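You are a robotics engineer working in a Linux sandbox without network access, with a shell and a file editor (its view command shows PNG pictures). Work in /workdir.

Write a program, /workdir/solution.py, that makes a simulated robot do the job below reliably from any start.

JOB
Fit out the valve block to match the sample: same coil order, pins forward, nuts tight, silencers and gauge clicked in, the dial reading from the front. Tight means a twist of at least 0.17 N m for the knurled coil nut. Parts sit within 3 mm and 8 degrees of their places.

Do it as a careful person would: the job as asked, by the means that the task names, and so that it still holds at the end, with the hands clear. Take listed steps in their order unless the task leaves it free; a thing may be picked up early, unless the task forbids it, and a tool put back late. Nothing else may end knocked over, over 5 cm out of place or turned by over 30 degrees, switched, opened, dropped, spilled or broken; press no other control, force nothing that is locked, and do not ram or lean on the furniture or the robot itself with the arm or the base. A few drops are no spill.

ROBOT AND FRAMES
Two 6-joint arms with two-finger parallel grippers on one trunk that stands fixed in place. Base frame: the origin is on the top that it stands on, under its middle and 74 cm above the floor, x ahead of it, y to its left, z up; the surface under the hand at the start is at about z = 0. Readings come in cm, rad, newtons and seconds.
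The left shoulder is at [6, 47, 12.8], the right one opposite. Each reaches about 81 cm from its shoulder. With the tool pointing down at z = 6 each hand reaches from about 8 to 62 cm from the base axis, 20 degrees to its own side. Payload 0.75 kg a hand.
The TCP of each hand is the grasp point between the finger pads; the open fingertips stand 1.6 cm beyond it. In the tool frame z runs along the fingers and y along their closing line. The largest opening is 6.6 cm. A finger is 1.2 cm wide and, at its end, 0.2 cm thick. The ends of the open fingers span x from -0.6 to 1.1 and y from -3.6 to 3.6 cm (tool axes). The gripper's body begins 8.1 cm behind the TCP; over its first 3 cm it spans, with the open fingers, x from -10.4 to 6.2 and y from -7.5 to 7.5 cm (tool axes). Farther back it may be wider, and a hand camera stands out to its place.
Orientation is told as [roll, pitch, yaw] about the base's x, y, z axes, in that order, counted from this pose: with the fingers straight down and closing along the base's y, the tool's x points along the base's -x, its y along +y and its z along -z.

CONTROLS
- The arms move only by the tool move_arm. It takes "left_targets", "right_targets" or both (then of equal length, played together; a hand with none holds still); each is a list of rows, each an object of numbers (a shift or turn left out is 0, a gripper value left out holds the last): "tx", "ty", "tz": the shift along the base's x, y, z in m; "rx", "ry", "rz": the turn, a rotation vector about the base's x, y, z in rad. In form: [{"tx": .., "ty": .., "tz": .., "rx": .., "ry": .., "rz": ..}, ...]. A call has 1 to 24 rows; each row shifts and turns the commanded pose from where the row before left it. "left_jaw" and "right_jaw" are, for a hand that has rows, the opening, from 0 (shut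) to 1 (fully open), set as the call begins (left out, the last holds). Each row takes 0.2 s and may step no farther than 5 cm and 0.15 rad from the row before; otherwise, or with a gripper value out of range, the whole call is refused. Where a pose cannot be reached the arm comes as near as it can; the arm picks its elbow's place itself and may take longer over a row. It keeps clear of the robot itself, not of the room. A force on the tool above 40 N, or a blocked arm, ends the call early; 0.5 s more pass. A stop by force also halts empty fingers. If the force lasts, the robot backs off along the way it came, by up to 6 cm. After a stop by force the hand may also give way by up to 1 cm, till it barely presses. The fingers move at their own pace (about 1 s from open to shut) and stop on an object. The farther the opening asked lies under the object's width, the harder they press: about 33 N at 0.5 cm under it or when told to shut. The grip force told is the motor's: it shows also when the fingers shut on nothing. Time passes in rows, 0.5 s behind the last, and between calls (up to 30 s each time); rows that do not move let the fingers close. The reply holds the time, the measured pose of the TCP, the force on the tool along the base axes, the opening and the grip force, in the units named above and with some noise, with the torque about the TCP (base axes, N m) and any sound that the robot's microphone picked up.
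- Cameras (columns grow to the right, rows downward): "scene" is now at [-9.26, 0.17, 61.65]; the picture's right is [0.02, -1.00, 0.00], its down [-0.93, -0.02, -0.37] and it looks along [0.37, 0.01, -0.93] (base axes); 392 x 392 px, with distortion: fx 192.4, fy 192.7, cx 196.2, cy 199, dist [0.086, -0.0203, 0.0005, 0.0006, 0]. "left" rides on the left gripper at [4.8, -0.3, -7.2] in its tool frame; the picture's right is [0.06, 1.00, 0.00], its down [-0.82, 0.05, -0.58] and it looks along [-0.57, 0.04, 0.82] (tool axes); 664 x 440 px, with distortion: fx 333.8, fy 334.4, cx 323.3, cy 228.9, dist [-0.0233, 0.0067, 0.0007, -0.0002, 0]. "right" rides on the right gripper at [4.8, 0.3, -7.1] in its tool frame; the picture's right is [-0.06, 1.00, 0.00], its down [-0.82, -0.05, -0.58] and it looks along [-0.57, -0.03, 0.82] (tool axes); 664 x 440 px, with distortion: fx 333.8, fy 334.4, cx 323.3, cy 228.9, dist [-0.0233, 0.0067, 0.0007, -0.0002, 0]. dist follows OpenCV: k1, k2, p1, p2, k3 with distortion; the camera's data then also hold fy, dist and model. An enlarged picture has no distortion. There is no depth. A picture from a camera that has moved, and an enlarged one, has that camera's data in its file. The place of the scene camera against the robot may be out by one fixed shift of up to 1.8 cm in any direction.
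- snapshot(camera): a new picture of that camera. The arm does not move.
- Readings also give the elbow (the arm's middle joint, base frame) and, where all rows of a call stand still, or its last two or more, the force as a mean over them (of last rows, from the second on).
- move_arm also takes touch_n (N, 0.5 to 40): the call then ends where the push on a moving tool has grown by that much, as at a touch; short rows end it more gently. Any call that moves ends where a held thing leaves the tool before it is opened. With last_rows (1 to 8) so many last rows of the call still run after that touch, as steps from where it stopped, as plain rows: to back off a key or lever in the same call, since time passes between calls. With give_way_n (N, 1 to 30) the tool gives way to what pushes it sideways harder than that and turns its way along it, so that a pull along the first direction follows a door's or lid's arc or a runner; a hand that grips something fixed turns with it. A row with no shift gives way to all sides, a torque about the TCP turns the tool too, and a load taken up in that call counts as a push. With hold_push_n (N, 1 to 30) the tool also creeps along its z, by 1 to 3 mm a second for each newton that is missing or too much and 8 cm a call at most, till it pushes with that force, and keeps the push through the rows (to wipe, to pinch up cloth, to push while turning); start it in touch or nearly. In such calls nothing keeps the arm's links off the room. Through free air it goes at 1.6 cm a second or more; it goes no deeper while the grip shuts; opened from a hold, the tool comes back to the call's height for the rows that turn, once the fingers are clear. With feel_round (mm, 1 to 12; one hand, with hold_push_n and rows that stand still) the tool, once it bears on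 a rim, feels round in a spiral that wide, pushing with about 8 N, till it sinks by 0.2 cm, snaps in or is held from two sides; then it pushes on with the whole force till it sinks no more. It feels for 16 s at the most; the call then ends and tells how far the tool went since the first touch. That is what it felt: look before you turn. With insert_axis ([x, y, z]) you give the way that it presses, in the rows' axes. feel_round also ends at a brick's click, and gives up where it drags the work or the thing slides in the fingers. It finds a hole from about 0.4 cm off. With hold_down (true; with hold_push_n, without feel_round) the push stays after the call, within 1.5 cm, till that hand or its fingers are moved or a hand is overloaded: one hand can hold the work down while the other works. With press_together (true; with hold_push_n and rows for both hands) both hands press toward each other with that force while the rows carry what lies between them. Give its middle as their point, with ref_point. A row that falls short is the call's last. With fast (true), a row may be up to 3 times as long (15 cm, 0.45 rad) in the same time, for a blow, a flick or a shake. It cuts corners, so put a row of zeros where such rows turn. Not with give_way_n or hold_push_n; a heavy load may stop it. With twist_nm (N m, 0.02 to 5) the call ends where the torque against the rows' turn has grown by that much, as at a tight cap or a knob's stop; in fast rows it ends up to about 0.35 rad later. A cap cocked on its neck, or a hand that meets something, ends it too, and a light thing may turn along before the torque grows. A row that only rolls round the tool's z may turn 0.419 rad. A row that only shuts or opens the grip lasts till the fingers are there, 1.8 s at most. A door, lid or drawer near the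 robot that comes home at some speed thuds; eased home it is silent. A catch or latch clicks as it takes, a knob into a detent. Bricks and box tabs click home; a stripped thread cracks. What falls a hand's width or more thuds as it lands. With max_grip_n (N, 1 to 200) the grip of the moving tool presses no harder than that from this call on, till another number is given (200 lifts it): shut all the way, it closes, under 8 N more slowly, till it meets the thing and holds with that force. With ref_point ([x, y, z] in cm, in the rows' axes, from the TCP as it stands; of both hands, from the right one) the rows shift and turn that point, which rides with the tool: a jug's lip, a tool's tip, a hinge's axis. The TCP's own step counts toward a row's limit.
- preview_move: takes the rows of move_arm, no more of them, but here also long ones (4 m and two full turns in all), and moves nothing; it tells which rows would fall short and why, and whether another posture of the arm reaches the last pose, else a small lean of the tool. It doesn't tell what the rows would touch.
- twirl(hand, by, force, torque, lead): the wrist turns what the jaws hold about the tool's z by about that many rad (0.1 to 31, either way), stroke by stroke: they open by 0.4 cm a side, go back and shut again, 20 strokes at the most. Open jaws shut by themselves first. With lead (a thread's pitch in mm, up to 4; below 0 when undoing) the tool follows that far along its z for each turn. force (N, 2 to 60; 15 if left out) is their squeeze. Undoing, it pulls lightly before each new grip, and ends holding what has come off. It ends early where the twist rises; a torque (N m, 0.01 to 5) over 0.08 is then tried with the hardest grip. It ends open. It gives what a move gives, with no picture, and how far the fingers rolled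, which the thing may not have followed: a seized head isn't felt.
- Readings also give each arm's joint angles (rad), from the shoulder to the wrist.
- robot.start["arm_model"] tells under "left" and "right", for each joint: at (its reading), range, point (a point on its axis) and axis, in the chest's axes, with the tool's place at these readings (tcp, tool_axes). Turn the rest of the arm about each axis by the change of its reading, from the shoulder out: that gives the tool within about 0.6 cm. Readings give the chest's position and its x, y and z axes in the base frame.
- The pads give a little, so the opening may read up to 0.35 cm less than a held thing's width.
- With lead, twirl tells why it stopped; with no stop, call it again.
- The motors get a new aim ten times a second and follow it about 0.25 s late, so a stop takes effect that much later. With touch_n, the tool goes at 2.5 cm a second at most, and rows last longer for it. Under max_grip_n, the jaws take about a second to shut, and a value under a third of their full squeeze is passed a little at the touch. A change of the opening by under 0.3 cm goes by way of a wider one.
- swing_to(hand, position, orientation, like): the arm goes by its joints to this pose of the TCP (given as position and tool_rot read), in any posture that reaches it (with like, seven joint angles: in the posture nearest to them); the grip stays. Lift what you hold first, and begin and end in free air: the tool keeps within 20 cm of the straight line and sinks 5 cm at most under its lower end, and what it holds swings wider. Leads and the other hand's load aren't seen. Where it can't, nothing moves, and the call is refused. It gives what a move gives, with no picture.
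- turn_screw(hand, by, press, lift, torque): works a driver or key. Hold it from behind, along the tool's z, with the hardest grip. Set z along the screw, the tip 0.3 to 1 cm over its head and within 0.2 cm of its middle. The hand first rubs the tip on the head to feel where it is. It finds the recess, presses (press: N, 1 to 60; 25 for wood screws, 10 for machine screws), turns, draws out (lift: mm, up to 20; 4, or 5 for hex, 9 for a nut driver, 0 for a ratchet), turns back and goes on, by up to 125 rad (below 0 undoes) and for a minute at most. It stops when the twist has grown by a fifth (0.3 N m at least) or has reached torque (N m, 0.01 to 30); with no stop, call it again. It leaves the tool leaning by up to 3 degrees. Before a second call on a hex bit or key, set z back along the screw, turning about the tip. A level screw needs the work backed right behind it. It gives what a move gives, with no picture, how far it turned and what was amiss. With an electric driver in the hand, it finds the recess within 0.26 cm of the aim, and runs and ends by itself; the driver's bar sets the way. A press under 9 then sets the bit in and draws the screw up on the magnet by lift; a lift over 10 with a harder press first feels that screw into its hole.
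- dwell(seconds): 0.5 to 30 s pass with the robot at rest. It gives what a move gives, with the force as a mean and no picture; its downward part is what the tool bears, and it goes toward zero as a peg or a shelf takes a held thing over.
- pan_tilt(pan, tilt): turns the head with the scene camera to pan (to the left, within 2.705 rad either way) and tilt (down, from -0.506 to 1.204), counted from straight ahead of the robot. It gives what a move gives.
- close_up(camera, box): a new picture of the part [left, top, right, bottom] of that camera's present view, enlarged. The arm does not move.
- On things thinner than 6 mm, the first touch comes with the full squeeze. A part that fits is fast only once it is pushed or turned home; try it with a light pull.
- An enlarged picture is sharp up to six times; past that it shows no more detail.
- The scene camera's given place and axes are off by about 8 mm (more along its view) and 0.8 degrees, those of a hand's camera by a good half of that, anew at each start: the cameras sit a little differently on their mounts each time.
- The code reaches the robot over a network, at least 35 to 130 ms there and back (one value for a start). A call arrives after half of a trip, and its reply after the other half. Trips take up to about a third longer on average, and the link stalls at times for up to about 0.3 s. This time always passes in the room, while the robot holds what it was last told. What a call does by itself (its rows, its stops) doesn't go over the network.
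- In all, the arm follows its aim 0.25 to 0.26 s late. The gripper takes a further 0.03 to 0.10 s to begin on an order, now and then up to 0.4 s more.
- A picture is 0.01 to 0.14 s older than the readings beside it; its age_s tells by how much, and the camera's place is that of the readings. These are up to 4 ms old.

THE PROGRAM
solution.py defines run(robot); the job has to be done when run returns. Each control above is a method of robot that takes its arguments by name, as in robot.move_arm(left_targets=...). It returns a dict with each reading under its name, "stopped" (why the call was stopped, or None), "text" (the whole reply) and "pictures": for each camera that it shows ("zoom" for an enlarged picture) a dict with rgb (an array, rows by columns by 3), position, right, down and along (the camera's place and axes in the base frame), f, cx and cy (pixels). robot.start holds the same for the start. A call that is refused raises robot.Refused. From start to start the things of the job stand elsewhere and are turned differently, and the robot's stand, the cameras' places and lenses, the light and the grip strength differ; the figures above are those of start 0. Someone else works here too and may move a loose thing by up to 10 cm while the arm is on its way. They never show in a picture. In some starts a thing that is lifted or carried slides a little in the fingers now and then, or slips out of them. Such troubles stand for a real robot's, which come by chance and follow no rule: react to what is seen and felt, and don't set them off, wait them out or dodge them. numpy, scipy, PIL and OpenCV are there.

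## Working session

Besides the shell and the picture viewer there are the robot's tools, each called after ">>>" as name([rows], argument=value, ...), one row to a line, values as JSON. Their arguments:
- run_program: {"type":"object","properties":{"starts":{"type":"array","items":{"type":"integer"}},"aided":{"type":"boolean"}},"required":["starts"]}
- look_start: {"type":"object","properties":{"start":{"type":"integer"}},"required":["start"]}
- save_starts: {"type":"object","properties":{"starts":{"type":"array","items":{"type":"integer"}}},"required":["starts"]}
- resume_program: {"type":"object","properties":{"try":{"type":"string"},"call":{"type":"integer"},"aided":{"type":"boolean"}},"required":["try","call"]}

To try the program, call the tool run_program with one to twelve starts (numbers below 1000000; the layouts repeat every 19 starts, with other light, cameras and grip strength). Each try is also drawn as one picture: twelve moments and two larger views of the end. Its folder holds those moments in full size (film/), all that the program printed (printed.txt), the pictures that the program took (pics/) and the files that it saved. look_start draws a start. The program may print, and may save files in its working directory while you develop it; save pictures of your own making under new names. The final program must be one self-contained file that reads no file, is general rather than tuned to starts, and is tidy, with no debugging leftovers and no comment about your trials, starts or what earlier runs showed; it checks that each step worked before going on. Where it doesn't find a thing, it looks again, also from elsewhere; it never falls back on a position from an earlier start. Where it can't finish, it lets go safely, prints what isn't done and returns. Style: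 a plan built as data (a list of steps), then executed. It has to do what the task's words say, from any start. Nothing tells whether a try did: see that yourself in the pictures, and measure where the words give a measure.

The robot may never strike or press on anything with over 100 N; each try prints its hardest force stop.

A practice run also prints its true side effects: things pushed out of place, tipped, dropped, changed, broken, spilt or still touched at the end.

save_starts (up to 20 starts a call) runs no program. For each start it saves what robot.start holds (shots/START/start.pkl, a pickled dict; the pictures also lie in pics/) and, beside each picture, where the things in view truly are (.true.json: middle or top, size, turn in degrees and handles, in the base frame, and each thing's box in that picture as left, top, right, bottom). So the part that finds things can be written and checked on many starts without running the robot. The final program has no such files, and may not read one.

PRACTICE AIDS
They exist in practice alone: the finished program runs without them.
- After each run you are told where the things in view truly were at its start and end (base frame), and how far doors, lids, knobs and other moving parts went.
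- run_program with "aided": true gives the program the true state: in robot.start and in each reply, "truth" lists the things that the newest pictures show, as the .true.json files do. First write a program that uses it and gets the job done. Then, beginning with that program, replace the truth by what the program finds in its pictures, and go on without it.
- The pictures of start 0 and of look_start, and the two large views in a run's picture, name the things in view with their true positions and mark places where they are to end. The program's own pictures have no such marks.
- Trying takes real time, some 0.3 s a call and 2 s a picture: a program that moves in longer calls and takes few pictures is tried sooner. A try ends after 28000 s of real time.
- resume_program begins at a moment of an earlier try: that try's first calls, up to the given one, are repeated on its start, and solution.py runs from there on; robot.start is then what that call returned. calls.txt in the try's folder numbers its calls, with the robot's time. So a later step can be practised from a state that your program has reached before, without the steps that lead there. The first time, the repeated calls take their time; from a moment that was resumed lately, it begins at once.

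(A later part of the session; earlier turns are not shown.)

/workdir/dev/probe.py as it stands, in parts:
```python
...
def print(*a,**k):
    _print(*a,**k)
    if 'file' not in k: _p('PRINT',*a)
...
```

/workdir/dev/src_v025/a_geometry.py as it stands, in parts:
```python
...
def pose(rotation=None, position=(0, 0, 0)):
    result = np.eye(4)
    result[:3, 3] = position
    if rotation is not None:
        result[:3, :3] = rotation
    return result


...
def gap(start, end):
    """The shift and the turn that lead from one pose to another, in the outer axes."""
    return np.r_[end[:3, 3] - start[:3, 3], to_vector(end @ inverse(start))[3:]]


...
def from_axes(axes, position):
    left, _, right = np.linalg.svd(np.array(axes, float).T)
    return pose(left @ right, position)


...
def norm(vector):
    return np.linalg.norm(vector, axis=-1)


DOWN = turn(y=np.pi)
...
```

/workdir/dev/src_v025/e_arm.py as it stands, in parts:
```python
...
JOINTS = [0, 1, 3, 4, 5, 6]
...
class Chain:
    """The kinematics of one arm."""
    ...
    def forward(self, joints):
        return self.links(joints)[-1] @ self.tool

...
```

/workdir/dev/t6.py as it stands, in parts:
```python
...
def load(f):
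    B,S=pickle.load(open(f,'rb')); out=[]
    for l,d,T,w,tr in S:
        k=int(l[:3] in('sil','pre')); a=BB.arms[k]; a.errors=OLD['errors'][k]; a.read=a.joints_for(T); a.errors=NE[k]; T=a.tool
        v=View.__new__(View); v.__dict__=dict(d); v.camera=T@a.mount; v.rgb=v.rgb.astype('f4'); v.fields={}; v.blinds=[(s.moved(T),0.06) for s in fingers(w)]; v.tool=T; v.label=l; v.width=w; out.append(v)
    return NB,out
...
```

>>> run_program(starts=[202,221,190,195,199,201,203,204,205,206,207,208])

```text
start 202: the program ran to its end; ended at 1287 s after 643 calls; force stops 0; side effects: none; picture: runs/025_start202/film.png
truly, at the start (base frame, cm): green valve coil middle [6.6, 25.2, 2.3], turned -66.0 degrees; orange valve coil middle [8.0, 20.3, 2.3], turned -80.0 degrees; blue valve coil middle [5.2, 30.2, 2.3], turned -70.0 degrees; knurled coil nut middle [-0.2, 30.4, 1.5], turned 90.0 degrees; knurled coil nut middle [0.8, 23.6, 1.5], turned -74.0 degrees; knurled coil nut middle [2.2, 18.6, 1.5], turned -74.0 degrees; silencer middle [12.5, -10.4, 0.8], turned 126.0 degrees; silencer middle [15.9, -19.5, 3.2], turned -88.0 degrees; pressure gauge middle [16.1, -25.5, 2.7], turned -88.0 degrees; green parts bin middle [45.5, -28.0, 3.8], turned -88.0 degrees; kit board middle [15.5, -21.0, 1.1], turned -88.0 degrees
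truly, at the end (base frame, cm): green valve coil middle [17.9, 7.2, 6.7], turned -90.0 degrees; orange valve coil middle [17.9, 2.0, 6.7], turned -90.0 degrees; blue valve coil middle [17.9, -3.2, 6.7], turned -90.0 degrees; knurled coil nut middle [18.5, -3.2, 8.9], turned 121.0 degrees; knurled coil nut middle [18.5, 2.0, 8.9], turned -28.0 degrees; knurled coil nut middle [18.5, 7.2, 8.9], turned -149.0 degrees; silencer middle [11.9, 8.2, 3.4], turned 78.0 degrees; silencer middle [11.9, -4.2, 3.4], turned -111.0 degrees; pressure gauge middle [11.9, 2.0, 2.9], turned -90.0 degrees; green parts bin middle [45.5, -28.0, 3.8], turned -88.0 degrees; kit board middle [15.5, -21.0, 1.1], turned -88.0 degrees; kit board middle [3.7, 24.4, 0.4], turned -74.0 degrees
left nut tight: the nut is no longer where it was
Done.
calls 643 real 1545 cpu 168

start 221: the program ran to its end; ended at 1349 s after 720 calls; force stops 0; side effects: none; picture: runs/025_start221/film.png
truly, at the start (base frame, cm): green valve coil middle [6.6, 25.2, 2.3], turned -66.0 degrees; orange valve coil middle [8.0, 20.3, 2.3], turned -80.0 degrees; blue valve coil middle [5.2, 30.2, 2.3], turned -70.0 degrees; knurled coil nut middle [-0.2, 30.4, 1.5], turned 90.0 degrees; knurled coil nut middle [0.8, 23.6, 1.5], turned -74.0 degrees; knurled coil nut middle [2.2, 18.6, 1.5], turned -74.0 degrees; silencer middle [12.5, -10.4, 0.8], turned 126.0 degrees; silencer middle [15.9, -19.5, 3.2], turned -88.0 degrees; pressure gauge middle [16.1, -25.5, 2.7], turned -88.0 degrees; green parts bin middle [45.5, -28.0, 3.8], turned -88.0 degrees; kit board middle [15.5, -21.0, 1.1], turned -88.0 degrees
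truly, at the end (base frame, cm): green valve coil middle [17.9, 7.2, 6.7], turned -90.0 degrees; orange valve coil middle [17.9, 2.0, 6.7], turned -90.0 degrees; blue valve coil middle [17.9, -3.2, 6.7], turned -90.0 degrees; knurled coil nut middle [18.5, 2.0, 8.9], turned -175.0 degrees; knurled coil nut middle [18.5, 7.2, 8.9], turned -36.0 degrees; knurled coil nut middle [18.5, -3.2, 8.9], turned -13.0 degrees; silencer middle [11.9, 8.2, 3.4], turned 79.0 degrees; silencer middle [11.9, -4.2, 3.4], turned -110.0 degrees; pressure gauge middle [11.9, 2.0, 2.9], turned -90.0 degrees; green parts bin middle [45.5, -28.0, 3.8], turned -88.0 degrees; kit board middle [15.5, -21.1, 1.1], turned -88.0 degrees; kit board middle [3.7, 24.4, 0.4], turned -74.0 degrees
right coil on: the left arm was stopped: out of reach
Done.
calls 720 real 1626 cpu 161

start 190: the program ran to its end; ended at 1044 s after 563 calls; force stops 0; side effects: none; picture: runs/025_start190/film.png
truly, at the start (base frame, cm): green valve coil middle [16.2, 23.6, 2.3], turned -46.0 degrees; orange valve coil middle [19.1, 19.5, 2.3], turned -60.0 degrees; blue valve coil middle [13.1, 27.9, 2.3], turned -50.0 degrees; knurled coil nut middle [8.2, 24.4, 1.5], turned -54.0 degrees; knurled coil nut middle [11.2, 20.2, 1.5], turned -54.0 degrees; knurled coil nut middle [12.4, 15.7, 1.5], turned 4.0 degrees; silencer middle [26.7, -20.9, 3.2], turned -106.0 degrees; silencer middle [25.5, -25.2, 3.2], turned -106.0 degrees; pressure gauge middle [23.9, -31.0, 2.7], turned -106.0 degrees; kit board middle [24.6, -26.5, 1.1], turned -106.0 degrees; kit board middle [13.7, 21.9, 0.4], turned -54.0 degrees; green parts bin middle [55.5, -33.0, 3.8], turned -88.0 degrees
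truly, at the end (base frame, cm): green valve coil middle [27.9, 2.2, 6.7], turned -90.0 degrees; orange valve coil middle [27.9, -3.0, 6.7], turned -90.0 degrees; blue valve coil middle [27.9, -8.2, 6.7], turned -90.0 degrees; knurled coil nut middle [28.5, 2.2, 8.9], turned 34.0 degrees; knurled coil nut middle [28.5, -8.2, 8.9], turned -86.0 degrees; knurled coil nut middle [28.5, -3.0, 8.9], turned 96.0 degrees; silencer middle [21.9, -9.2, 3.4], turned -102.0 degrees; silencer middle [21.9, 3.2, 3.4], turned -128.0 degrees; pressure gauge middle [21.9, -3.0, 2.9], turned -90.0 degrees; kit board middle [24.7, -26.5, 1.1], turned -106.0 degrees; green parts bin middle [55.5, -33.0, 3.8], turned -88.0 degrees; kit board middle [13.7, 21.9, 0.4], turned -54.0 degrees
Done.
calls 563 real 1266 cpu 107

start 195: the program ran to its end; ended at 0 s after 0 calls; force stops 0; side effects: none; picture: runs/025_start195/film.png
truly, at the start (base frame, cm): green valve coil middle [22.5, 28.5, 2.3], turned -67.0 degrees; orange valve coil middle [23.8, 23.6, 2.3], turned -81.0 degrees; blue valve coil middle [20.5, 34.7, 2.3], turned -36.0 degrees; knurled coil nut middle [15.3, 32.1, 1.5], turned -75.0 degrees; knurled coil nut middle [16.7, 27.1, 1.5], turned -75.0 degrees; knurled coil nut middle [18.0, 22.0, 1.5], turned -75.0 degrees; silencer middle [40.4, -12.6, 3.2], turned -86.0 degrees; silencer middle [40.7, -17.1, 3.2], turned -86.0 degrees; pressure gauge middle [22.3, -33.5, 2.0], turned 33.0 degrees; kit board middle [40.4, -18.6, 1.1], turned -86.0 degrees; kit board middle [19.6, 27.8, 0.4], turned -75.0 degrees
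truly, at the end (base frame, cm): green valve coil middle [22.5, 28.5, 2.3], turned -67.0 degrees; orange valve coil middle [23.8, 23.6, 2.3], turned -81.0 degrees; blue valve coil middle [20.5, 34.7, 2.3], turned -36.0 degrees; knurled coil nut middle [15.3, 32.1, 1.5], turned -75.0 degrees; knurled coil nut middle [16.7, 27.1, 1.5], turned -75.0 degrees; knurled coil nut middle [18.0, 22.0, 1.5], turned -75.0 degrees; silencer middle [40.4, -12.6, 3.2], turned -86.0 degrees; silencer middle [40.7, -17.1, 3.2], turned -86.0 degrees; pressure gauge middle [22.3, -33.5, 2.0], turned 33.0 degrees; kit board middle [40.4, -18.6, 1.1], turned -86.0 degrees; kit board middle [19.6, 27.8, 0.4], turned -75.0 degrees
Traceback (most recent call last):
  File "solution.py", line 1827, in run
    try: _run(_L)
         ~~~~^^^^
  File "solution.py", line 1712, in run
    job = Job(robot)
  File "solution.py", line 1404, in __init__
    self.bench = Bench(robot)
                 ~~~~~^^^^^^^
  File "solution.py", line 949, in __init__
    self.arms = [Arm(robot, side, self.sounds) for side in ("left", "right")]
                 ~~~^^^^^^^^^^^^^^^^^^^^^^^^^^
  File "solution.py", line 716, in __init__
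    self.note(start)
    ~~~~~~~~~^^^^^^^
  File "solution.py", line 728, in note
    self.read = self.chain.solve(told, np.array(reply[self.side + "_joint angles"])[JOINTS])
                ~~~~~~~~~~~~~~~~^^^^^^^^^^^^^^^^^^^^^^^^^^^^^^^^^^^^^^^^^^^^^^^^^^^^^^^^^^^^
  File "solution.py", line 706, in solve
    raise Trouble("a pose is out of reach")
<run_path>.Trouble: a pose is out of reach
calls 0 real 0 cpu 1

start 199: the program ran to its end; ended at 1050 s after 590 calls; force stops 0; side effects: none; picture: runs/025_start199/film.png
truly, at the start (base frame, cm): green valve coil middle [25.4, 32.8, 2.3], turned -99.0 degrees; orange valve coil middle [25.6, 25.7, 2.3], turned -10.0 degrees; blue valve coil middle [28.2, 39.1, 2.3], turned 5.0 degrees; knurled coil nut middle [21.3, 39.7, 1.5], turned -107.0 degrees; knurled coil nut middle [19.7, 34.7, 1.5], turned -107.0 degrees; knurled coil nut middle [18.2, 29.7, 1.5], turned -107.0 degrees; silencer middle [9.0, -11.5, 3.2], turned -105.0 degrees; silencer middle [7.8, -15.9, 3.2], turned -105.0 degrees; pressure gauge middle [6.2, -21.7, 2.7], turned -105.0 degrees; kit board middle [22.6, 33.8, 0.4], turned -107.0 degrees; green parts bin middle [50.5, -23.0, 3.8], turned -88.0 degrees
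truly, at the end (base frame, cm): green valve coil middle [22.9, 12.2, 6.7], turned -90.0 degrees; orange valve coil middle [22.9, 7.0, 6.7], turned -90.0 degrees; blue valve coil middle [22.9, 1.8, 6.7], turned -90.0 degrees; knurled coil nut middle [23.5, 1.8, 8.9], turned -96.0 degrees; knurled coil nut middle [23.5, 7.0, 8.9], turned -98.0 degrees; knurled coil nut middle [23.5, 12.2, 8.9], turned -78.0 degrees; silencer middle [16.9, 13.2, 3.4], turned -104.0 degrees; silencer middle [16.9, 0.8, 3.4], turned -150.0 degrees; pressure gauge middle [16.9, 7.0, 2.9], turned -91.0 degrees; kit board middle [22.6, 33.8, 0.4], turned -107.0 degrees; green parts bin middle [50.5, -23.0, 3.8], turned -88.0 degrees
Done.
calls 590 real 1281 cpu 108

start 201: the program ran to its end; ended at 1137 s after 596 calls; force stops 0; side effects: none; picture: runs/025_start201/film.png
truly, at the start (base frame, cm): green valve coil middle [20.5, 23.7, 2.3], turned -99.0 degrees; orange valve coil middle [19.1, 18.9, 2.3], turned -113.0 degrees; blue valve coil middle [22.0, 28.7, 2.3], turned -103.0 degrees; knurled coil nut middle [16.3, 30.5, 1.5], turned -107.0 degrees; knurled coil nut middle [14.8, 25.5, 1.5], turned -107.0 degrees; knurled coil nut middle [13.3, 20.6, 1.5], turned -107.0 degrees; silencer middle [35.2, -8.1, 2.5], turned 26.0 degrees; silencer middle [11.8, -21.8, 3.2], turned -110.0 degrees; pressure gauge middle [9.7, -27.4, 2.7], turned -110.0 degrees; kit board middle [17.7, 24.7, 0.4], turned -107.0 degrees; kit board middle [10.8, -23.0, 1.1], turned -110.0 degrees; green parts bin middle [55.5, -33.0, 3.8], turned -88.0 degrees
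truly, at the end (base frame, cm): green valve coil middle [27.9, 2.2, 6.7], turned -90.0 degrees; orange valve coil middle [27.9, -3.0, 6.7], turned -90.0 degrees; blue valve coil middle [27.9, -8.2, 6.7], turned -90.0 degrees; knurled coil nut middle [28.5, 2.2, 8.9], turned -54.0 degrees; knurled coil nut middle [28.5, -8.2, 8.9], turned 176.0 degrees; knurled coil nut middle [28.5, -3.0, 8.9], turned -145.0 degrees; silencer middle [21.9, -9.2, 3.4], turned 26.0 degrees; silencer middle [21.9, 3.2, 3.4], turned -155.0 degrees; pressure gauge middle [21.9, -3.0, 2.9], turned -90.0 degrees; kit board middle [17.7, 24.7, 0.4], turned -107.0 degrees; green parts bin middle [55.5, -33.0, 3.8], turned -88.0 degrees; kit board middle [10.8, -22.9, 1.1], turned -111.0 degrees
middle nut tight: the nut is no longer where it was
Done.
calls 596 real 1402 cpu 145

start 203: the program ran to its end; ended at 1166 s after 619 calls; force stops 0; side effects: none; picture: runs/025_start203/film.png
truly, at the start (base frame, cm): green valve coil middle [27.2, 20.5, 2.3], turned -65.0 degrees; orange valve coil middle [28.7, 15.6, 2.3], turned -79.0 degrees; blue valve coil middle [25.6, 25.5, 2.3], turned -69.0 degrees; knurled coil nut middle [19.9, 23.7, 1.5], turned -73.0 degrees; knurled coil nut middle [21.4, 18.7, 1.5], turned -73.0 degrees; knurled coil nut middle [23.0, 13.8, 1.5], turned -73.0 degrees; silencer middle [29.0, -20.1, 2.5], turned 132.0 degrees; silencer middle [8.1, -18.7, 3.2], turned -57.0 degrees; pressure gauge middle [13.0, -28.8, 2.0], turned -177.0 degrees; kit board middle [24.3, 19.6, 0.4], turned -73.0 degrees; kit board middle [8.5, -20.3, 1.1], turned -57.0 degrees; green parts bin middle [50.5, -38.0, 3.8], turned -88.0 degrees
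truly, at the end (base frame, cm): green valve coil middle [22.9, -2.8, 6.7], turned -90.0 degrees; orange valve coil middle [22.9, -8.0, 6.7], turned -89.0 degrees; blue valve coil middle [22.9, -13.2, 6.7], turned -90.0 degrees; knurled coil nut middle [23.5, -2.8, 8.9], turned -19.0 degrees; knurled coil nut middle [23.5, -13.2, 8.9], turned -111.0 degrees; knurled coil nut middle [23.5, -8.0, 8.9], turned -111.0 degrees; silencer middle [16.9, -1.8, 3.4], turned -139.0 degrees; silencer middle [16.9, -14.2, 3.4], turned -102.0 degrees; pressure gauge middle [16.9, -8.0, 2.9], turned -90.0 degrees; green parts bin middle [50.5, -38.0, 3.8], turned -88.0 degrees; green parts bin middle [50.5, 71.0, 3.8], turned -87.0 degrees; kit board middle [24.3, 19.6, 0.4], turned -73.0 degrees; kit board middle [8.4, -20.2, 1.1], turned -57.0 degrees
Done.
calls 619 real 1447 cpu 130

start 204: the program ran to its end; ended at 1212 s after 626 calls; force stops 0; side effects: none; picture: runs/025_start204/film.png
truly, at the start (base frame, cm): green valve coil middle [13.5, 24.7, 2.3], turned -86.0 degrees; orange valve coil middle [13.2, 19.6, 2.3], turned -100.0 degrees; blue valve coil middle [13.8, 29.9, 2.3], turned -90.0 degrees; knurled coil nut middle [7.8, 30.3, 1.5], turned -94.0 degrees; knurled coil nut middle [7.5, 25.1, 1.5], turned -94.0 degrees; knurled coil nut middle [7.2, 19.9, 1.5], turned -94.0 degrees; silencer middle [4.2, -9.2, 3.2], turned -79.0 degrees; silencer middle [5.0, -13.6, 3.2], turned -79.0 degrees; pressure gauge middle [7.1, -24.2, 2.0], turned 64.0 degrees; green parts bin middle [50.5, -28.0, 3.8], turned -88.0 degrees; kit board middle [10.5, 24.9, 0.4], turned -94.0 degrees
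truly, at the end (base frame, cm): green valve coil middle [22.9, 7.2, 6.7], turned -90.0 degrees; orange valve coil middle [22.9, 2.0, 6.7], turned -90.0 degrees; blue valve coil middle [22.9, -3.2, 6.7], turned -91.0 degrees; knurled coil nut middle [23.5, 2.0, 8.9], turned -19.0 degrees; knurled coil nut middle [23.5, 7.2, 8.9], turned -153.0 degrees; knurled coil nut middle [23.5, -3.2, 8.9], turned 37.0 degrees; silencer middle [16.9, 8.2, 3.4], turned -168.0 degrees; silencer middle [16.9, -4.2, 3.4], turned -147.0 degrees; pressure gauge middle [16.9, 2.0, 2.9], turned -90.0 degrees; green parts bin middle [50.5, -28.0, 3.8], turned -88.0 degrees; kit board middle [10.5, 24.9, 0.4], turned -94.0 degrees
left nut tight: the nut is no longer where it was
Done.
calls 626 real 1499 cpu 143

start 205: the program ran to its end; ended at 1193 s after 671 calls; force stops 0; side effects: none; picture: runs/025_start205/film.png
truly, at the start (base frame, cm): green valve coil middle [27.4, 20.1, 2.3], turned -56.0 degrees; orange valve coil middle [29.6, 15.6, 2.3], turned -70.0 degrees; blue valve coil middle [25.1, 24.8, 2.3], turned -60.0 degrees; knurled coil nut middle [19.7, 22.2, 1.5], turned -64.0 degrees; knurled coil nut middle [22.0, 17.5, 1.5], turned -64.0 degrees; knurled coil nut middle [24.3, 12.9, 1.5], turned -64.0 degrees; silencer middle [16.8, -18.1, 3.2], turned -79.0 degrees; silencer middle [17.7, -22.5, 3.2], turned -79.0 degrees; pressure gauge middle [18.9, -28.4, 2.7], turned -79.0 degrees; kit board middle [24.7, 18.9, 0.4], turned -64.0 degrees; kit board middle [17.5, -24.1, 1.1], turned -79.0 degrees; green parts bin middle [60.5, -33.0, 3.8], turned -88.0 degrees
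truly, at the end (base frame, cm): green valve coil middle [32.9, 2.2, 6.7], turned -90.0 degrees; orange valve coil middle [32.9, -3.0, 6.7], turned -91.0 degrees; blue valve coil middle [32.9, -8.2, 6.7], turned -90.0 degrees; knurled coil nut middle [33.5, -3.0, 8.9], turned -11.0 degrees; knurled coil nut middle [33.5, 2.2, 8.9], turned -63.0 degrees; knurled coil nut middle [33.5, -8.2, 8.9], turned -160.0 degrees; silencer middle [26.9, 3.2, 3.4], turned -123.0 degrees; silencer middle [26.9, -9.2, 3.4], turned -101.0 degrees; pressure gauge middle [26.9, -3.0, 2.9], turned -94.0 degrees; kit board middle [17.5, -24.1, 1.1], turned -79.0 degrees; kit board middle [24.7, 18.8, 0.4], turned -64.0 degrees; green parts bin middle [60.5, -33.0, 3.8], turned -88.0 degrees
Done.
calls 671 real 1420 cpu 126

start 206: the program ran to its end; ended at 1227 s after 659 calls; force stops 0; side effects: none; picture: runs/025_start206/film.png
truly, at the start (base frame, cm): green valve coil middle [9.9, -24.1, 2.3], turned 108.0 degrees; orange valve coil middle [7.4, -19.5, 2.3], turned 48.0 degrees; blue valve coil middle [10.8, -29.2, 2.3], turned 104.0 degrees; knurled coil nut middle [16.7, -28.3, 1.5], turned 100.0 degrees; knurled coil nut middle [16.6, -21.8, 1.5], turned 81.0 degrees; knurled coil nut middle [15.0, -18.0, 1.5], turned 100.0 degrees; silencer middle [29.0, 15.9, 3.2], turned 104.0 degrees; silencer middle [27.9, 20.3, 3.2], turned 104.0 degrees; pressure gauge middle [10.4, 25.8, 2.0], turned 177.0 degrees; kit board middle [28.0, 21.9, 1.1], turned 104.0 degrees; kit board middle [12.9, -23.6, 0.4], turned 100.0 degrees
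truly, at the end (base frame, cm): green valve coil middle [12.1, -2.2, 6.7], turned 90.0 degrees; orange valve coil middle [12.1, 3.0, 6.7], turned 90.0 degrees; blue valve coil middle [12.1, 8.2, 6.7], turned 90.0 degrees; knurled coil nut middle [11.5, 8.2, 8.9], turned -41.0 degrees; knurled coil nut middle [11.5, 3.0, 8.9], turned 95.0 degrees; knurled coil nut middle [11.5, -2.2, 8.9], turned -6.0 degrees; silencer middle [18.1, 9.2, 3.4], turned 127.0 degrees; silencer middle [18.1, -3.2, 3.4], turned 104.0 degrees; pressure gauge middle [18.1, 3.0, 2.9], turned 90.0 degrees; kit board middle [28.0, 21.9, 1.1], turned 105.0 degrees; kit board middle [12.9, -23.6, 0.4], turned 100.0 degrees
middle nut tight: the nut is no longer where it was
gauge in: the gauge is no longer where it was
Done.
calls 659 real 1511 cpu 185

start 207: the program ran to its end; ended at 1066 s after 578 calls; force stops 0; side effects: none; picture: runs/025_start207/film.png
truly, at the start (base frame, cm): green valve coil middle [17.0, 14.8, 2.3], turned -98.0 degrees; orange valve coil middle [15.0, 10.0, 2.3], turned 22.0 degrees; blue valve coil middle [18.5, 19.8, 2.3], turned -102.0 degrees; knurled coil nut middle [12.7, 21.5, 1.5], turned -106.0 degrees; knurled coil nut middle [11.3, 16.5, 1.5], turned -106.0 degrees; knurled coil nut middle [9.8, 11.6, 1.5], turned -106.0 degrees; silencer middle [15.9, -18.5, 2.5], turned 37.0 degrees; silencer middle [36.2, -17.6, 3.2], turned -120.0 degrees; pressure gauge middle [33.2, -22.8, 2.7], turned -120.0 degrees; kit board middle [35.0, -18.7, 1.1], turned -120.0 degrees; kit board middle [14.2, 15.7, 0.4], turned -106.0 degrees; green parts bin middle [55.5, -33.0, 3.8], turned -88.0 degrees
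truly, at the end (base frame, cm): green valve coil middle [27.9, 2.2, 6.7], turned -90.0 degrees; orange valve coil middle [27.9, -3.0, 6.7], turned -90.0 degrees; blue valve coil middle [27.9, -8.2, 6.7], turned -90.0 degrees; knurled coil nut middle [28.5, -3.0, 8.9], turned -57.0 degrees; knurled coil nut middle [28.5, -8.2, 8.9], turned -164.0 degrees; knurled coil nut middle [28.5, 2.2, 8.9], turned -112.0 degrees; silencer middle [21.9, 3.2, 3.4], turned -11.0 degrees; silencer middle [21.9, -9.2, 3.4], turned -121.0 degrees; pressure gauge middle [21.9, -3.0, 2.9], turned -90.0 degrees; green parts bin middle [55.5, -33.0, 3.8], turned -88.0 degrees; kit board middle [35.0, -18.7, 1.1], turned -120.0 degrees; kit board middle [14.2, 15.7, 0.4], turned -106.0 degrees
right coil on: the coil is no longer where it was
Done.
calls 578 real 1343 cpu 138

start 208: the program ran to its end; ended at 1016 s after 553 calls; force stops 0; side effects: none; picture: runs/025_start208/film.png
truly, at the start (base frame, cm): green valve coil middle [21.5, 26.6, 2.3], turned -62.0 degrees; orange valve coil middle [23.2, 21.9, 2.3], turned -76.0 degrees; blue valve coil middle [19.8, 31.5, 2.3], turned -66.0 degrees; knurled coil nut middle [14.1, 29.6, 1.5], turned -70.0 degrees; knurled coil nut middle [15.8, 24.7, 1.5], turned -70.0 degrees; knurled coil nut middle [17.6, 19.8, 1.5], turned -70.0 degrees; silencer middle [28.7, -21.7, 3.2], turned -111.0 degrees; silencer middle [27.1, -25.9, 3.2], turned -111.0 degrees; pressure gauge middle [12.7, -30.6, 2.0], turned -37.0 degrees; kit board middle [18.7, 25.7, 0.4], turned -70.0 degrees; kit board middle [26.1, -27.1, 1.1], turned -111.0 degrees; green parts bin middle [45.5, -33.0, 3.8], turned -88.0 degrees
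truly, at the end (base frame, cm): green valve coil middle [17.9, 2.2, 6.7], turned -90.0 degrees; orange valve coil middle [17.9, -3.0, 6.7], turned -90.0 degrees; blue valve coil middle [17.9, -8.2, 6.7], turned -91.0 degrees; knurled coil nut middle [18.5, 2.2, 8.9], turned -28.0 degrees; knurled coil nut middle [18.5, -8.2, 8.9], turned -107.0 degrees; knurled coil nut middle [18.5, -3.0, 8.9], turned -58.0 degrees; silencer middle [11.9, -9.2, 3.4], turned -111.0 degrees; silencer middle [11.9, 3.2, 3.4], turned -134.0 degrees; pressure gauge middle [11.9, -3.0, 2.9], turned -91.0 degrees; green parts bin middle [45.5, -33.0, 3.8], turned -88.0 degrees; kit board middle [26.1, -27.1, 1.1], turned -111.0 degrees; kit board middle [18.7, 25.7, 0.4], turned -70.0 degrees; green parts bin middle [45.5, 76.0, 3.8], turned -87.0 degrees
Done.
calls 553 real 1227 cpu 110
```

```bash
cd /workdir; cp -r src dev/src_v025; python - <<'E'
import sys,pickle,glob; sys.path.insert(0,'dev')
from lib import *
s=pickle.load(open('runs/025_start195/log.pkl','rb'))['start']
for side in('left','right'):
    c=Chain(s['arm_model'][side],from_axes(s['chest axes'],s['chest position']))
    q=np.array(s[side+'_joint angles']); print(side,s[side+'_position'],s[side+'_tool_rot'],q,s['arm_model'][side]['at'])
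    told=pose(Rotation.from_euler('xyz',s[side+'_tool_rot']).as_matrix(),s[side+'_position'])@DOWN
    print(' gap',gap(c.forward(q[JOINTS]),told))
    print(c.points,c.axes,c.limits.T,sep='\n')
# how far the chain's joints lie from the told ones, over all runs
rows=[]
for d in sorted(glob.glob('runs/02[2345]*')):
    s=pickle.load(open(d+'/log.pkl','rb'))['start']
    for side in('left','right'):
        c=Chain(s['arm_model'][side],from_axes(s['chest axes'],s['chest position'])); q=np.array(s[side+'_joint angles'])
        told=pose(Rotation.from_euler('xyz',s[side+'_tool_rot']).as_matrix(),s[side+'_position'])@DOWN
        rows.append((q[3],norm(gap(c.forward(q[JOINTS]),told)[:3]),d[5:],side))
print(sorted(rows)[:8]); print(max(r[1] for r in rows))
E
```

```text
left [30.82, 28.3, 31.18] [0.009, 0.009, -0.002] [ 0.646 -0.117  0.     1.424 -0.002  1.848  0.644] [0.64647, -0.11764, 0.0, 1.42384, -0.00105, 1.84848, 0.6435]
 gap [-0.034 -0.007  0.045 -0.001  0.    -0.002]
[[ 5.981 46.992  7.99 ]
 [ 5.981 46.992 12.79 ]
 [ 7.892 45.553 43.29 ]
 [23.306 33.929 48.52 ]
 [31.009 28.122 51.13 ]
 [30.909 28.212 40.66 ]]
[[ 0.     0.    -1.   ]
 [ 0.602  0.798  0.   ]
 [ 0.602  0.798  0.   ]
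 [-0.771  0.581 -0.261]
 [ 0.602  0.799  0.001]
 [ 0.01  -0.009  1.   ]]
[[-3.054 -1.815  0.035 -3.054 -1.833 -3.054]
 [ 3.054  1.222  3.107  3.054  2.199  3.054]]
right [28.85, -1.37, 24.94] [-0.016, 0.007, 0.005] [1.107 0.801 0.    0.225 0.    2.131 1.101] [1.10689, 0.80128, 0.0, 0.22585, 0.00035, 2.1314, 1.10183]
 gap [ 0.005 -0.009 -0.036 -0.002  0.001 -0.   ]
[[  6.019 -47.008   7.99 ]
 [  6.019 -47.008  12.79 ]
 [ 17.51  -24.023  29.39 ]
 [ 25.163  -8.72   39.73 ]
 [ 28.99   -1.058  44.91 ]
 [ 28.9    -1.218  34.43 ]]
[[ 0.     0.     1.   ]
 [-0.894  0.447  0.   ]
 [-0.894  0.447  0.   ]
 [ 0.383  0.765  0.517]
 [-0.895  0.447  0.   ]
 [-0.008 -0.015 -1.   ]]
[[-3.054 -1.815  0.035 -3.054 -1.833 -3.054]
 [ 3.054  1.222  3.107  3.054  2.199  3.054]]
[(np.float64(0.225), np.float64(0.03718317506079308), '025_start195', 'right'), (np.float64(0.36), np.float64(0.07566681814097513), '022_start23', 'right'), (np.float64(0.367), np.float64(0.05969538165216634), '022_start35', 'left'), (np.float64(0.38), np.float64(0.042802479885561885), '022_start20', 'right'), (np.float64(0.38), np.float64(0.07307606211225964), '023_start111', 'left'), (np.float64(0.497), np.float64(0.027585800481325338), '024_start116', 'right'), (np.float64(0.572), np.float64(0.06343425456738866), '024_start114', 'right'), (np.float64(0.581), np.float64(0.005169111853147923), '023_start130', 'left')]
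0.09532863424711506
```

```bash
cd /workdir; cat build.sh; cat dev/sub.py; wc -l src/*; cat src/e_arm.py
```

```text
#!/bin/bash
cd /workdir; cat src/[a-z]_*.py > solution.py
[ "$1" = final ] || cat dev/probe.py >> solution.py
python -m pyflakes solution.py 2>/dev/null; python -c "import ast;ast.parse(open('solution.py').read())"; wc -l solution.py
def sub(f,a,b,n=1):
    s=open(f).read(); assert s.count(a)>=1,(f,a)
    if n==1: assert s.count(a)==1,(f,a,s.count(a))
    open(f,'w').write(s.replace(a,b))
A,B,C,D,E,F,G,H,J=['/workdir/src/'+n+'.py' for n in 'a_geometry b_vision c_shapes d_finding e_arm f_bench g_scene h_planner i_job'.split()]
  100 src/a_geometry.py
  241 src/b_vision.py
  138 src/c_shapes.py
  177 src/d_finding.py
  278 src/e_arm.py
  161 src/f_bench.py
  156 src/g_scene.py
  134 src/h_planner.py
  337 src/i_job.py
 1722 total
# ---------------------------------------------------------------------------- the arms

JOINTS = [0, 1, 3, 4, 5, 6]
FULL_OPENING = 6.6
LOADED_HAND = np.vstack([hand_at(4.0).points, (0, 0, 4.5)])


class Chain:
    """The kinematics of one arm."""

    def __init__(self, model, chest):
        self.rest = np.array(model["at"])[JOINTS]
        self.limits = np.array(model["range"])[JOINTS]
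        self.points = apply(chest, np.array(model["point"])[JOINTS])
        self.axes = np.array(model["axis"])[JOINTS] @ chest[:3, :3].T
        self.axes /= norm(self.axes)[:, None]
        self.tool = chest @ from_axes(model["tool_axes"], model["tcp"])
        self.foot = self.points[0, :2]

    def links(self, joints):
        frames = [np.eye(4)]
        for axis, point, angle in zip(self.axes, self.points, joints - self.rest):
            rotation = cv2.Rodrigues(axis * angle)[0]
            frames.append(frames[-1] @ pose(rotation, point - rotation @ point))
        return np.array(frames)

    def forward(self, joints):
        return self.links(joints)[-1] @ self.tool

    def jacobian(self, joints, point):
        """How a point that rides on the tool shifts and turns with each joint."""
        frames = self.links(joints)[:-1]
        axes = np.einsum("nij,nj->ni", frames[:, :3, :3], self.axes)
        points = np.einsum("nij,nj->ni", frames[:, :3, :3], self.points) + frames[:, :3, 3]
        return np.vstack([np.cross(axes, point - points).T, axes.T])

    def solve(self, target, joints=None):
        """The joints for a pose, near the given ones or else with the elbow up."""
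        fresh = joints is None
        if fresh:
            bearing = [np.arctan2(*(frame[1::-1, 3] - self.foot[::-1])) for frame in (target, self.tool)]
            joints = np.array([self.rest[0] + self.axes[0, 2] * wrap(bearing[0] - bearing[1]), 0.1, 1.4, 0, 1.5, 0])
            joints[5] = np.sign(self.axes[5] @ self.tool[:3, 2]) * heading(inverse(self.forward(joints)) @ target)
        for _ in range(30):
            here = self.forward(joints)
            step = np.linalg.lstsq(self.jacobian(joints, here[:3, 3]), gap(here, target), rcond=None)[0]
            joints = joints + step / max(1, np.abs(step).max() / 0.4)
            if np.abs(step).max() < 1e-5:
                return wrap(joints) if fresh else joints
        raise Trouble("a pose is out of reach")


class Arm:
    """One arm. Poses are true ones: its calibration leads from the readings to them."""

    def __init__(self, robot, side, sounds):
        self.robot, self.side, self.sounds = robot, side, sounds
        start = robot.start
        self.chain = Chain(start["arm_model"][side], from_axes(start["chest axes"], start["chest position"]))
        self.note(start)
        self.lens = start["pictures"][side]
        self.told_mount = inverse(self.chain.forward(self.read)) @ told_camera(self.lens)
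        self.errors = np.zeros(18)
        self.command = None
        self.opening = FULL_OPENING
        self.lag_change = np.zeros((2, 6))
        self.hurdles = []

    def note(self, reply):
        rotation = Rotation.from_euler("xyz", reply[self.side + "_tool_rot"]).as_matrix()
        told = pose(rotation, reply[self.side + "_position"]) @ DOWN
        self.read = self.chain.solve(told, np.array(reply[self.side + "_joint angles"])[JOINTS])
        self.width = reply[self.side + "_gripper_width"]
        self.force = np.array(reply[self.side + "_wrist_force"])
        self.twist = abs(reply[self.side + "_wrist_torque"][2])
        self.sounds += [line for line in reply["text"].splitlines() if line.startswith("heard")]
        return reply

    def stand(self, errors):
        return shift(*self.chain.foot) @ from_vector(errors[12:]) @ shift(*-self.chain.foot)

    def true_tool(self, read, errors):
        """The errors are those of the six joints, of the camera's mount and of the arm's stand."""
        return self.stand(errors) @ self.chain.forward(read + errors[:6])

    def true_mount(self, errors):
        return from_vector(errors[6:12]) @ self.told_mount

    @property
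    def tool(self):
        return self.true_tool(self.read, self.errors)

    @property
    def mount(self):
        return self.true_mount(self.errors)

    def joints_for(self, target, near=None):
        """The readings at which the tool is truly at the target."""
        seed = None if near is None else near + self.errors[:6]
        return self.chain.solve(inverse(self.stand(self.errors)) @ target, seed) - self.errors[:6]

    def posture(self, target, bend=0.42):
        """The readings for the target, with the elbow bent that much at least; None if it is out of reach."""
        try:
            joints = self.joints_for(target)
        except Trouble:
            return None
        low, high = self.chain.limits.T
        within = (joints > low + (0.12, 0.12, bend, 0.12, 0.12, 0.12)) & (joints < high - 0.12)
        return joints if within.all() else None

    def reaches(self, target, bend=0.42):
        return self.posture(target, bend) is not None

    def lags(self, joints):
        """How far each joint trails its command when it last moved up, and when down."""
        radius = norm(self.chain.forward(joints)[:2, 3] - self.chain.foot)
        return self.lag_change + 1e-3 * np.array([[-2.5, 0.16 * radius - 5, 1, -2, -3, -2.5],
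                                                  [2.5, 0.68 * radius - 3, 10, 2, 3, 2.5]])

    def anchor(self):
        """Makes the command known again by giving it as a whole pose."""
        command = self.read - self.lags(self.read)[1]
        target = self.chain.forward(command)
        orientation = Rotation.from_matrix((target @ DOWN.T)[:3, :3]).as_euler("xyz")
        self.note(self.robot.swing_to(hand=self.side, position=target[:3, 3].tolist(),
                                      orientation=orientation.tolist(), like=np.insert(command, 2, 0).tolist()))
        self.command = command

    def message(self, rows):
        keys = ("tx", "ty", "tz", "rx", "ry", "rz")
        return {self.side + "_targets": [dict(zip(keys, np.r_[row[:3] / 100, row[3:]].tolist())) for row in rows]}

    def send(self, rows, **options):
        """Moves by rows of shift and turn. Raises when the arm is stopped or falls short."""
        for first in range(0, len(rows), 24):
            reply = self.note(self.robot.move_arm(**self.message(rows[first:first + 24]), **options))
            if reply["stopped"] or ("out of reach" in reply["text"] and np.any(rows)):
                self.command = None
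                raise Stopped(f"the {self.side} arm was stopped: {reply['stopped'] or 'out of reach'}")

    def follow(self, path, free=True, **options):
        """Takes the readings along a path of joints, with commands that allow for the lag."""
        if self.command is None:
            self.anchor()
        lag, before, commands = self.read - self.command, self.read, [self.command]
        for joints in path:
            way = np.sign(joints - before) * (np.abs(joints - before) > 1e-4)
            up, down = self.lags(joints)
            lag = np.where(way > 0, up, np.where(way < 0, down, lag))
            if before is self.read:
                commands.append(before - lag)
            commands.append(joints - lag)
            before = joints
        rows = []
        for step in self.steps(commands):
            pieces = int(max(norm(step[:3]) / 4.8, norm(step[3:]) / 0.145)) + 1
            rows += [step / pieces] * pieces
        self.send(rows + [np.zeros(6)], **options)
        self.command = commands[-1]
        if free:
            change = np.clip(self.read - self.command - lag, -0.01, 0.01)
            self.lag_change += 0.6 * change * np.array([way > 0, way < 0])

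    def steps(self, path):
        frames = [self.chain.forward(joints) for joints in path]
        return [gap(start, end) for start, end in zip(frames, frames[1:])]

    def leg(self, start, end):
        """A path between two postures that runs no lower than the straight line, and over the hurdles."""
        ends = [self.chain.forward(joints) for joints in (start, end)]
        count = int(max(norm(gap(*ends)[:3]) / 3.0, np.abs(end - start).max() / 0.11)) + 1
        path = []
        for share in np.arange(1, count + 1) / count:
            joints = start + share * (end - start)
            frame = self.chain.forward(joints)
            frame[2, 3] = max(frame[2, 3], (1 - share) * ends[0][2, 3] + share * ends[1][2, 3])
            while share < 1 and any(solid.distance(apply(frame, LOADED_HAND)).min() < 3 for solid in self.hurdles):
                frame[2, 3] += 1
            path.append(self.chain.solve(frame, joints))
        return path

    def clearance(self, joints):
        """How far the hand stays from the head's pole and from its own upper arm."""
        points = apply(self.chain.forward(joints), LOADED_HAND)[:, :2]
        return min(norm(points).min() - 3.0, norm(points - self.chain.foot).min() - 6.0)

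    def route(self, start, end):
        """The legs between two postures. Where room is short, the hand goes out to roll."""
        direct = self.leg(start, end)
        if min(map(self.clearance, direct)) > min(3.0, self.clearance(start), self.clearance(end)) - 0.3:
            return [direct]
        roomy = self.chain.solve(shift(30, self.chain.foot[1] / 2, 21) @ DOWN)[:5]
        stops = [start, np.r_[roomy, start[5]], np.r_[roomy, end[5]], end]
        return [self.leg(*pair) for pair in zip(stops, stops[1:])]

    def can_follow(self, legs):
        """Whether the arm gets along these legs without meeting the robot."""
        stride = sum(map(len, legs)) // (24 - len(legs)) + 1
        path = [self.read if self.command is None else self.command]
        path += [joints for leg in legs for joints in leg[::-stride][::-1]]
        try:
            return "fall short" not in self.robot.preview_move(**self.message(self.steps(path)))["text"]
        except self.robot.Refused:
            return False

    def can_visit(self, *targets):
        try:
            stops = [self.read, *map(self.joints_for, targets)]
            return self.can_follow([leg for pair in zip(stops, stops[1:]) for leg in self.route(*pair)])
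        except Trouble:
            return False

    def travel(self, target):
        self.follow([joints for leg in self.route(self.read, self.joints_for(target)) for joints in leg])

    def glide(self, target, pace=1.0, free=True, **options):
        """Goes to a pose in a straight line, by so many cm a row."""
        start, path = self.tool, [self.read]
        step = gap(start, target)
        count = int(max(norm(step[:3]) / pace, norm(step[3:]) / 0.1)) + 1
        for share in np.arange(1, count + 1) / count:
            frame = pose((turn(*share * step[3:]) @ start)[:3, :3], start[:3, 3] + share * step[:3])
            path.append(self.joints_for(frame, path[-1]))
        self.follow(path[1:], free, **options)

    def withdraw(self, target, pace):
        """Glides to the target, drawn toward the shoulder if it is out of reach."""
        inward = self.chain.foot - target[:2, 3]
        nearer = [shift(*share * inward) @ target for share in np.arange(0, 0.2, 0.01)]
        self.glide(next((frame for frame in nearer if self.reaches(frame, 0.25)), target), pace)

    def settle(self, target, point=(0, 0, 0), within=0.04, leeway=0.3):
        """Corrects the pose until a point of the tool is in its place, with some leeway in height."""
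        for attempt in range(16):
            error = np.r_[apply(target, point) - apply(self.tool, point), gap(self.tool, target)[3:]]
            error[2] *= abs(error[2]) > leeway
            if norm(error * (1, 1, 1, 3, 3, 3)) < 1.2 * within * 1.09 ** attempt:
                return
            slope = self.chain.jacobian(self.read, apply(self.chain.forward(self.read), point))
            wrist = np.linalg.solve(slope, error)[3:]
            wrist *= np.abs(wrist) > 0.005
            rest = np.linalg.solve(slope[:3, :3], error[:3] - slope[:3, 3:] @ wrist)
            rest *= np.abs(rest) * norm(slope[:3, :3].T) > 0.4 * within
            self.follow([self.read + np.r_[rest, wrist]])
        error = apply(target, point) - apply(self.tool, point)
        if norm(error[:2]) > 0.3 or abs(error[2]) > leeway + 0.4:
            raise Trouble(f"the {self.side} hand does not get to its place")

    def roll(self, angle, pace=0.4, **options):
        """Turns the last joint alone, to that reading."""
        if self.command is None:
            self.anchor()
        count = int(abs(angle - self.command[5]) / pace) + 1
        axis = self.chain.jacobian(self.command, np.zeros(3))[3:, 5]
        self.send([np.r_[0, 0, 0, axis * (angle - self.command[5]) / count]] * count + [np.zeros(6)], **options)
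        self.command = np.r_[self.command[:5], angle]

    def grip(self, opening, force=200):
        """Sets the opening and waits for the fingers. The last opening above zero is kept in mind."""
        self.opening = opening or self.opening
        self.send([np.zeros(6)] * 5, **{self.side + "_jaw": opening / FULL_OPENING}, max_grip_n=force)

    def look(self, points, margin=0.0):
        """An enlarged view of the points, and so many cm around them, with the hand's camera."""
        camera = self.tool @ self.mount
        around = margin * np.vstack([camera[:3, :2].T, -camera[:3, :2].T])
        pixels = View(self.lens, camera).project(np.reshape(points, (-1, 1, 3)) + around).reshape(-1, 2)
        size = np.array(self.lens["rgb"].shape[1::-1])
        low, high = pixels.min(0).clip(0, size), pixels.max(0).clip(0, size)
        half = size / 2 * np.clip(((high - low) / size).max(), 0.2, 1)
        middle = np.clip((low + high) / 2, half, size - half)
        frame = np.r_[middle - half, middle + half].round().astype(int).tolist()
        view = View(self.robot.close_up(camera=self.side, box=frame)["pictures"]["zoom"], camera)
        view.blinds = [(solid.moved(self.tool), 0.06) for solid in hand_at(self.width).fingers]
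        return view
```

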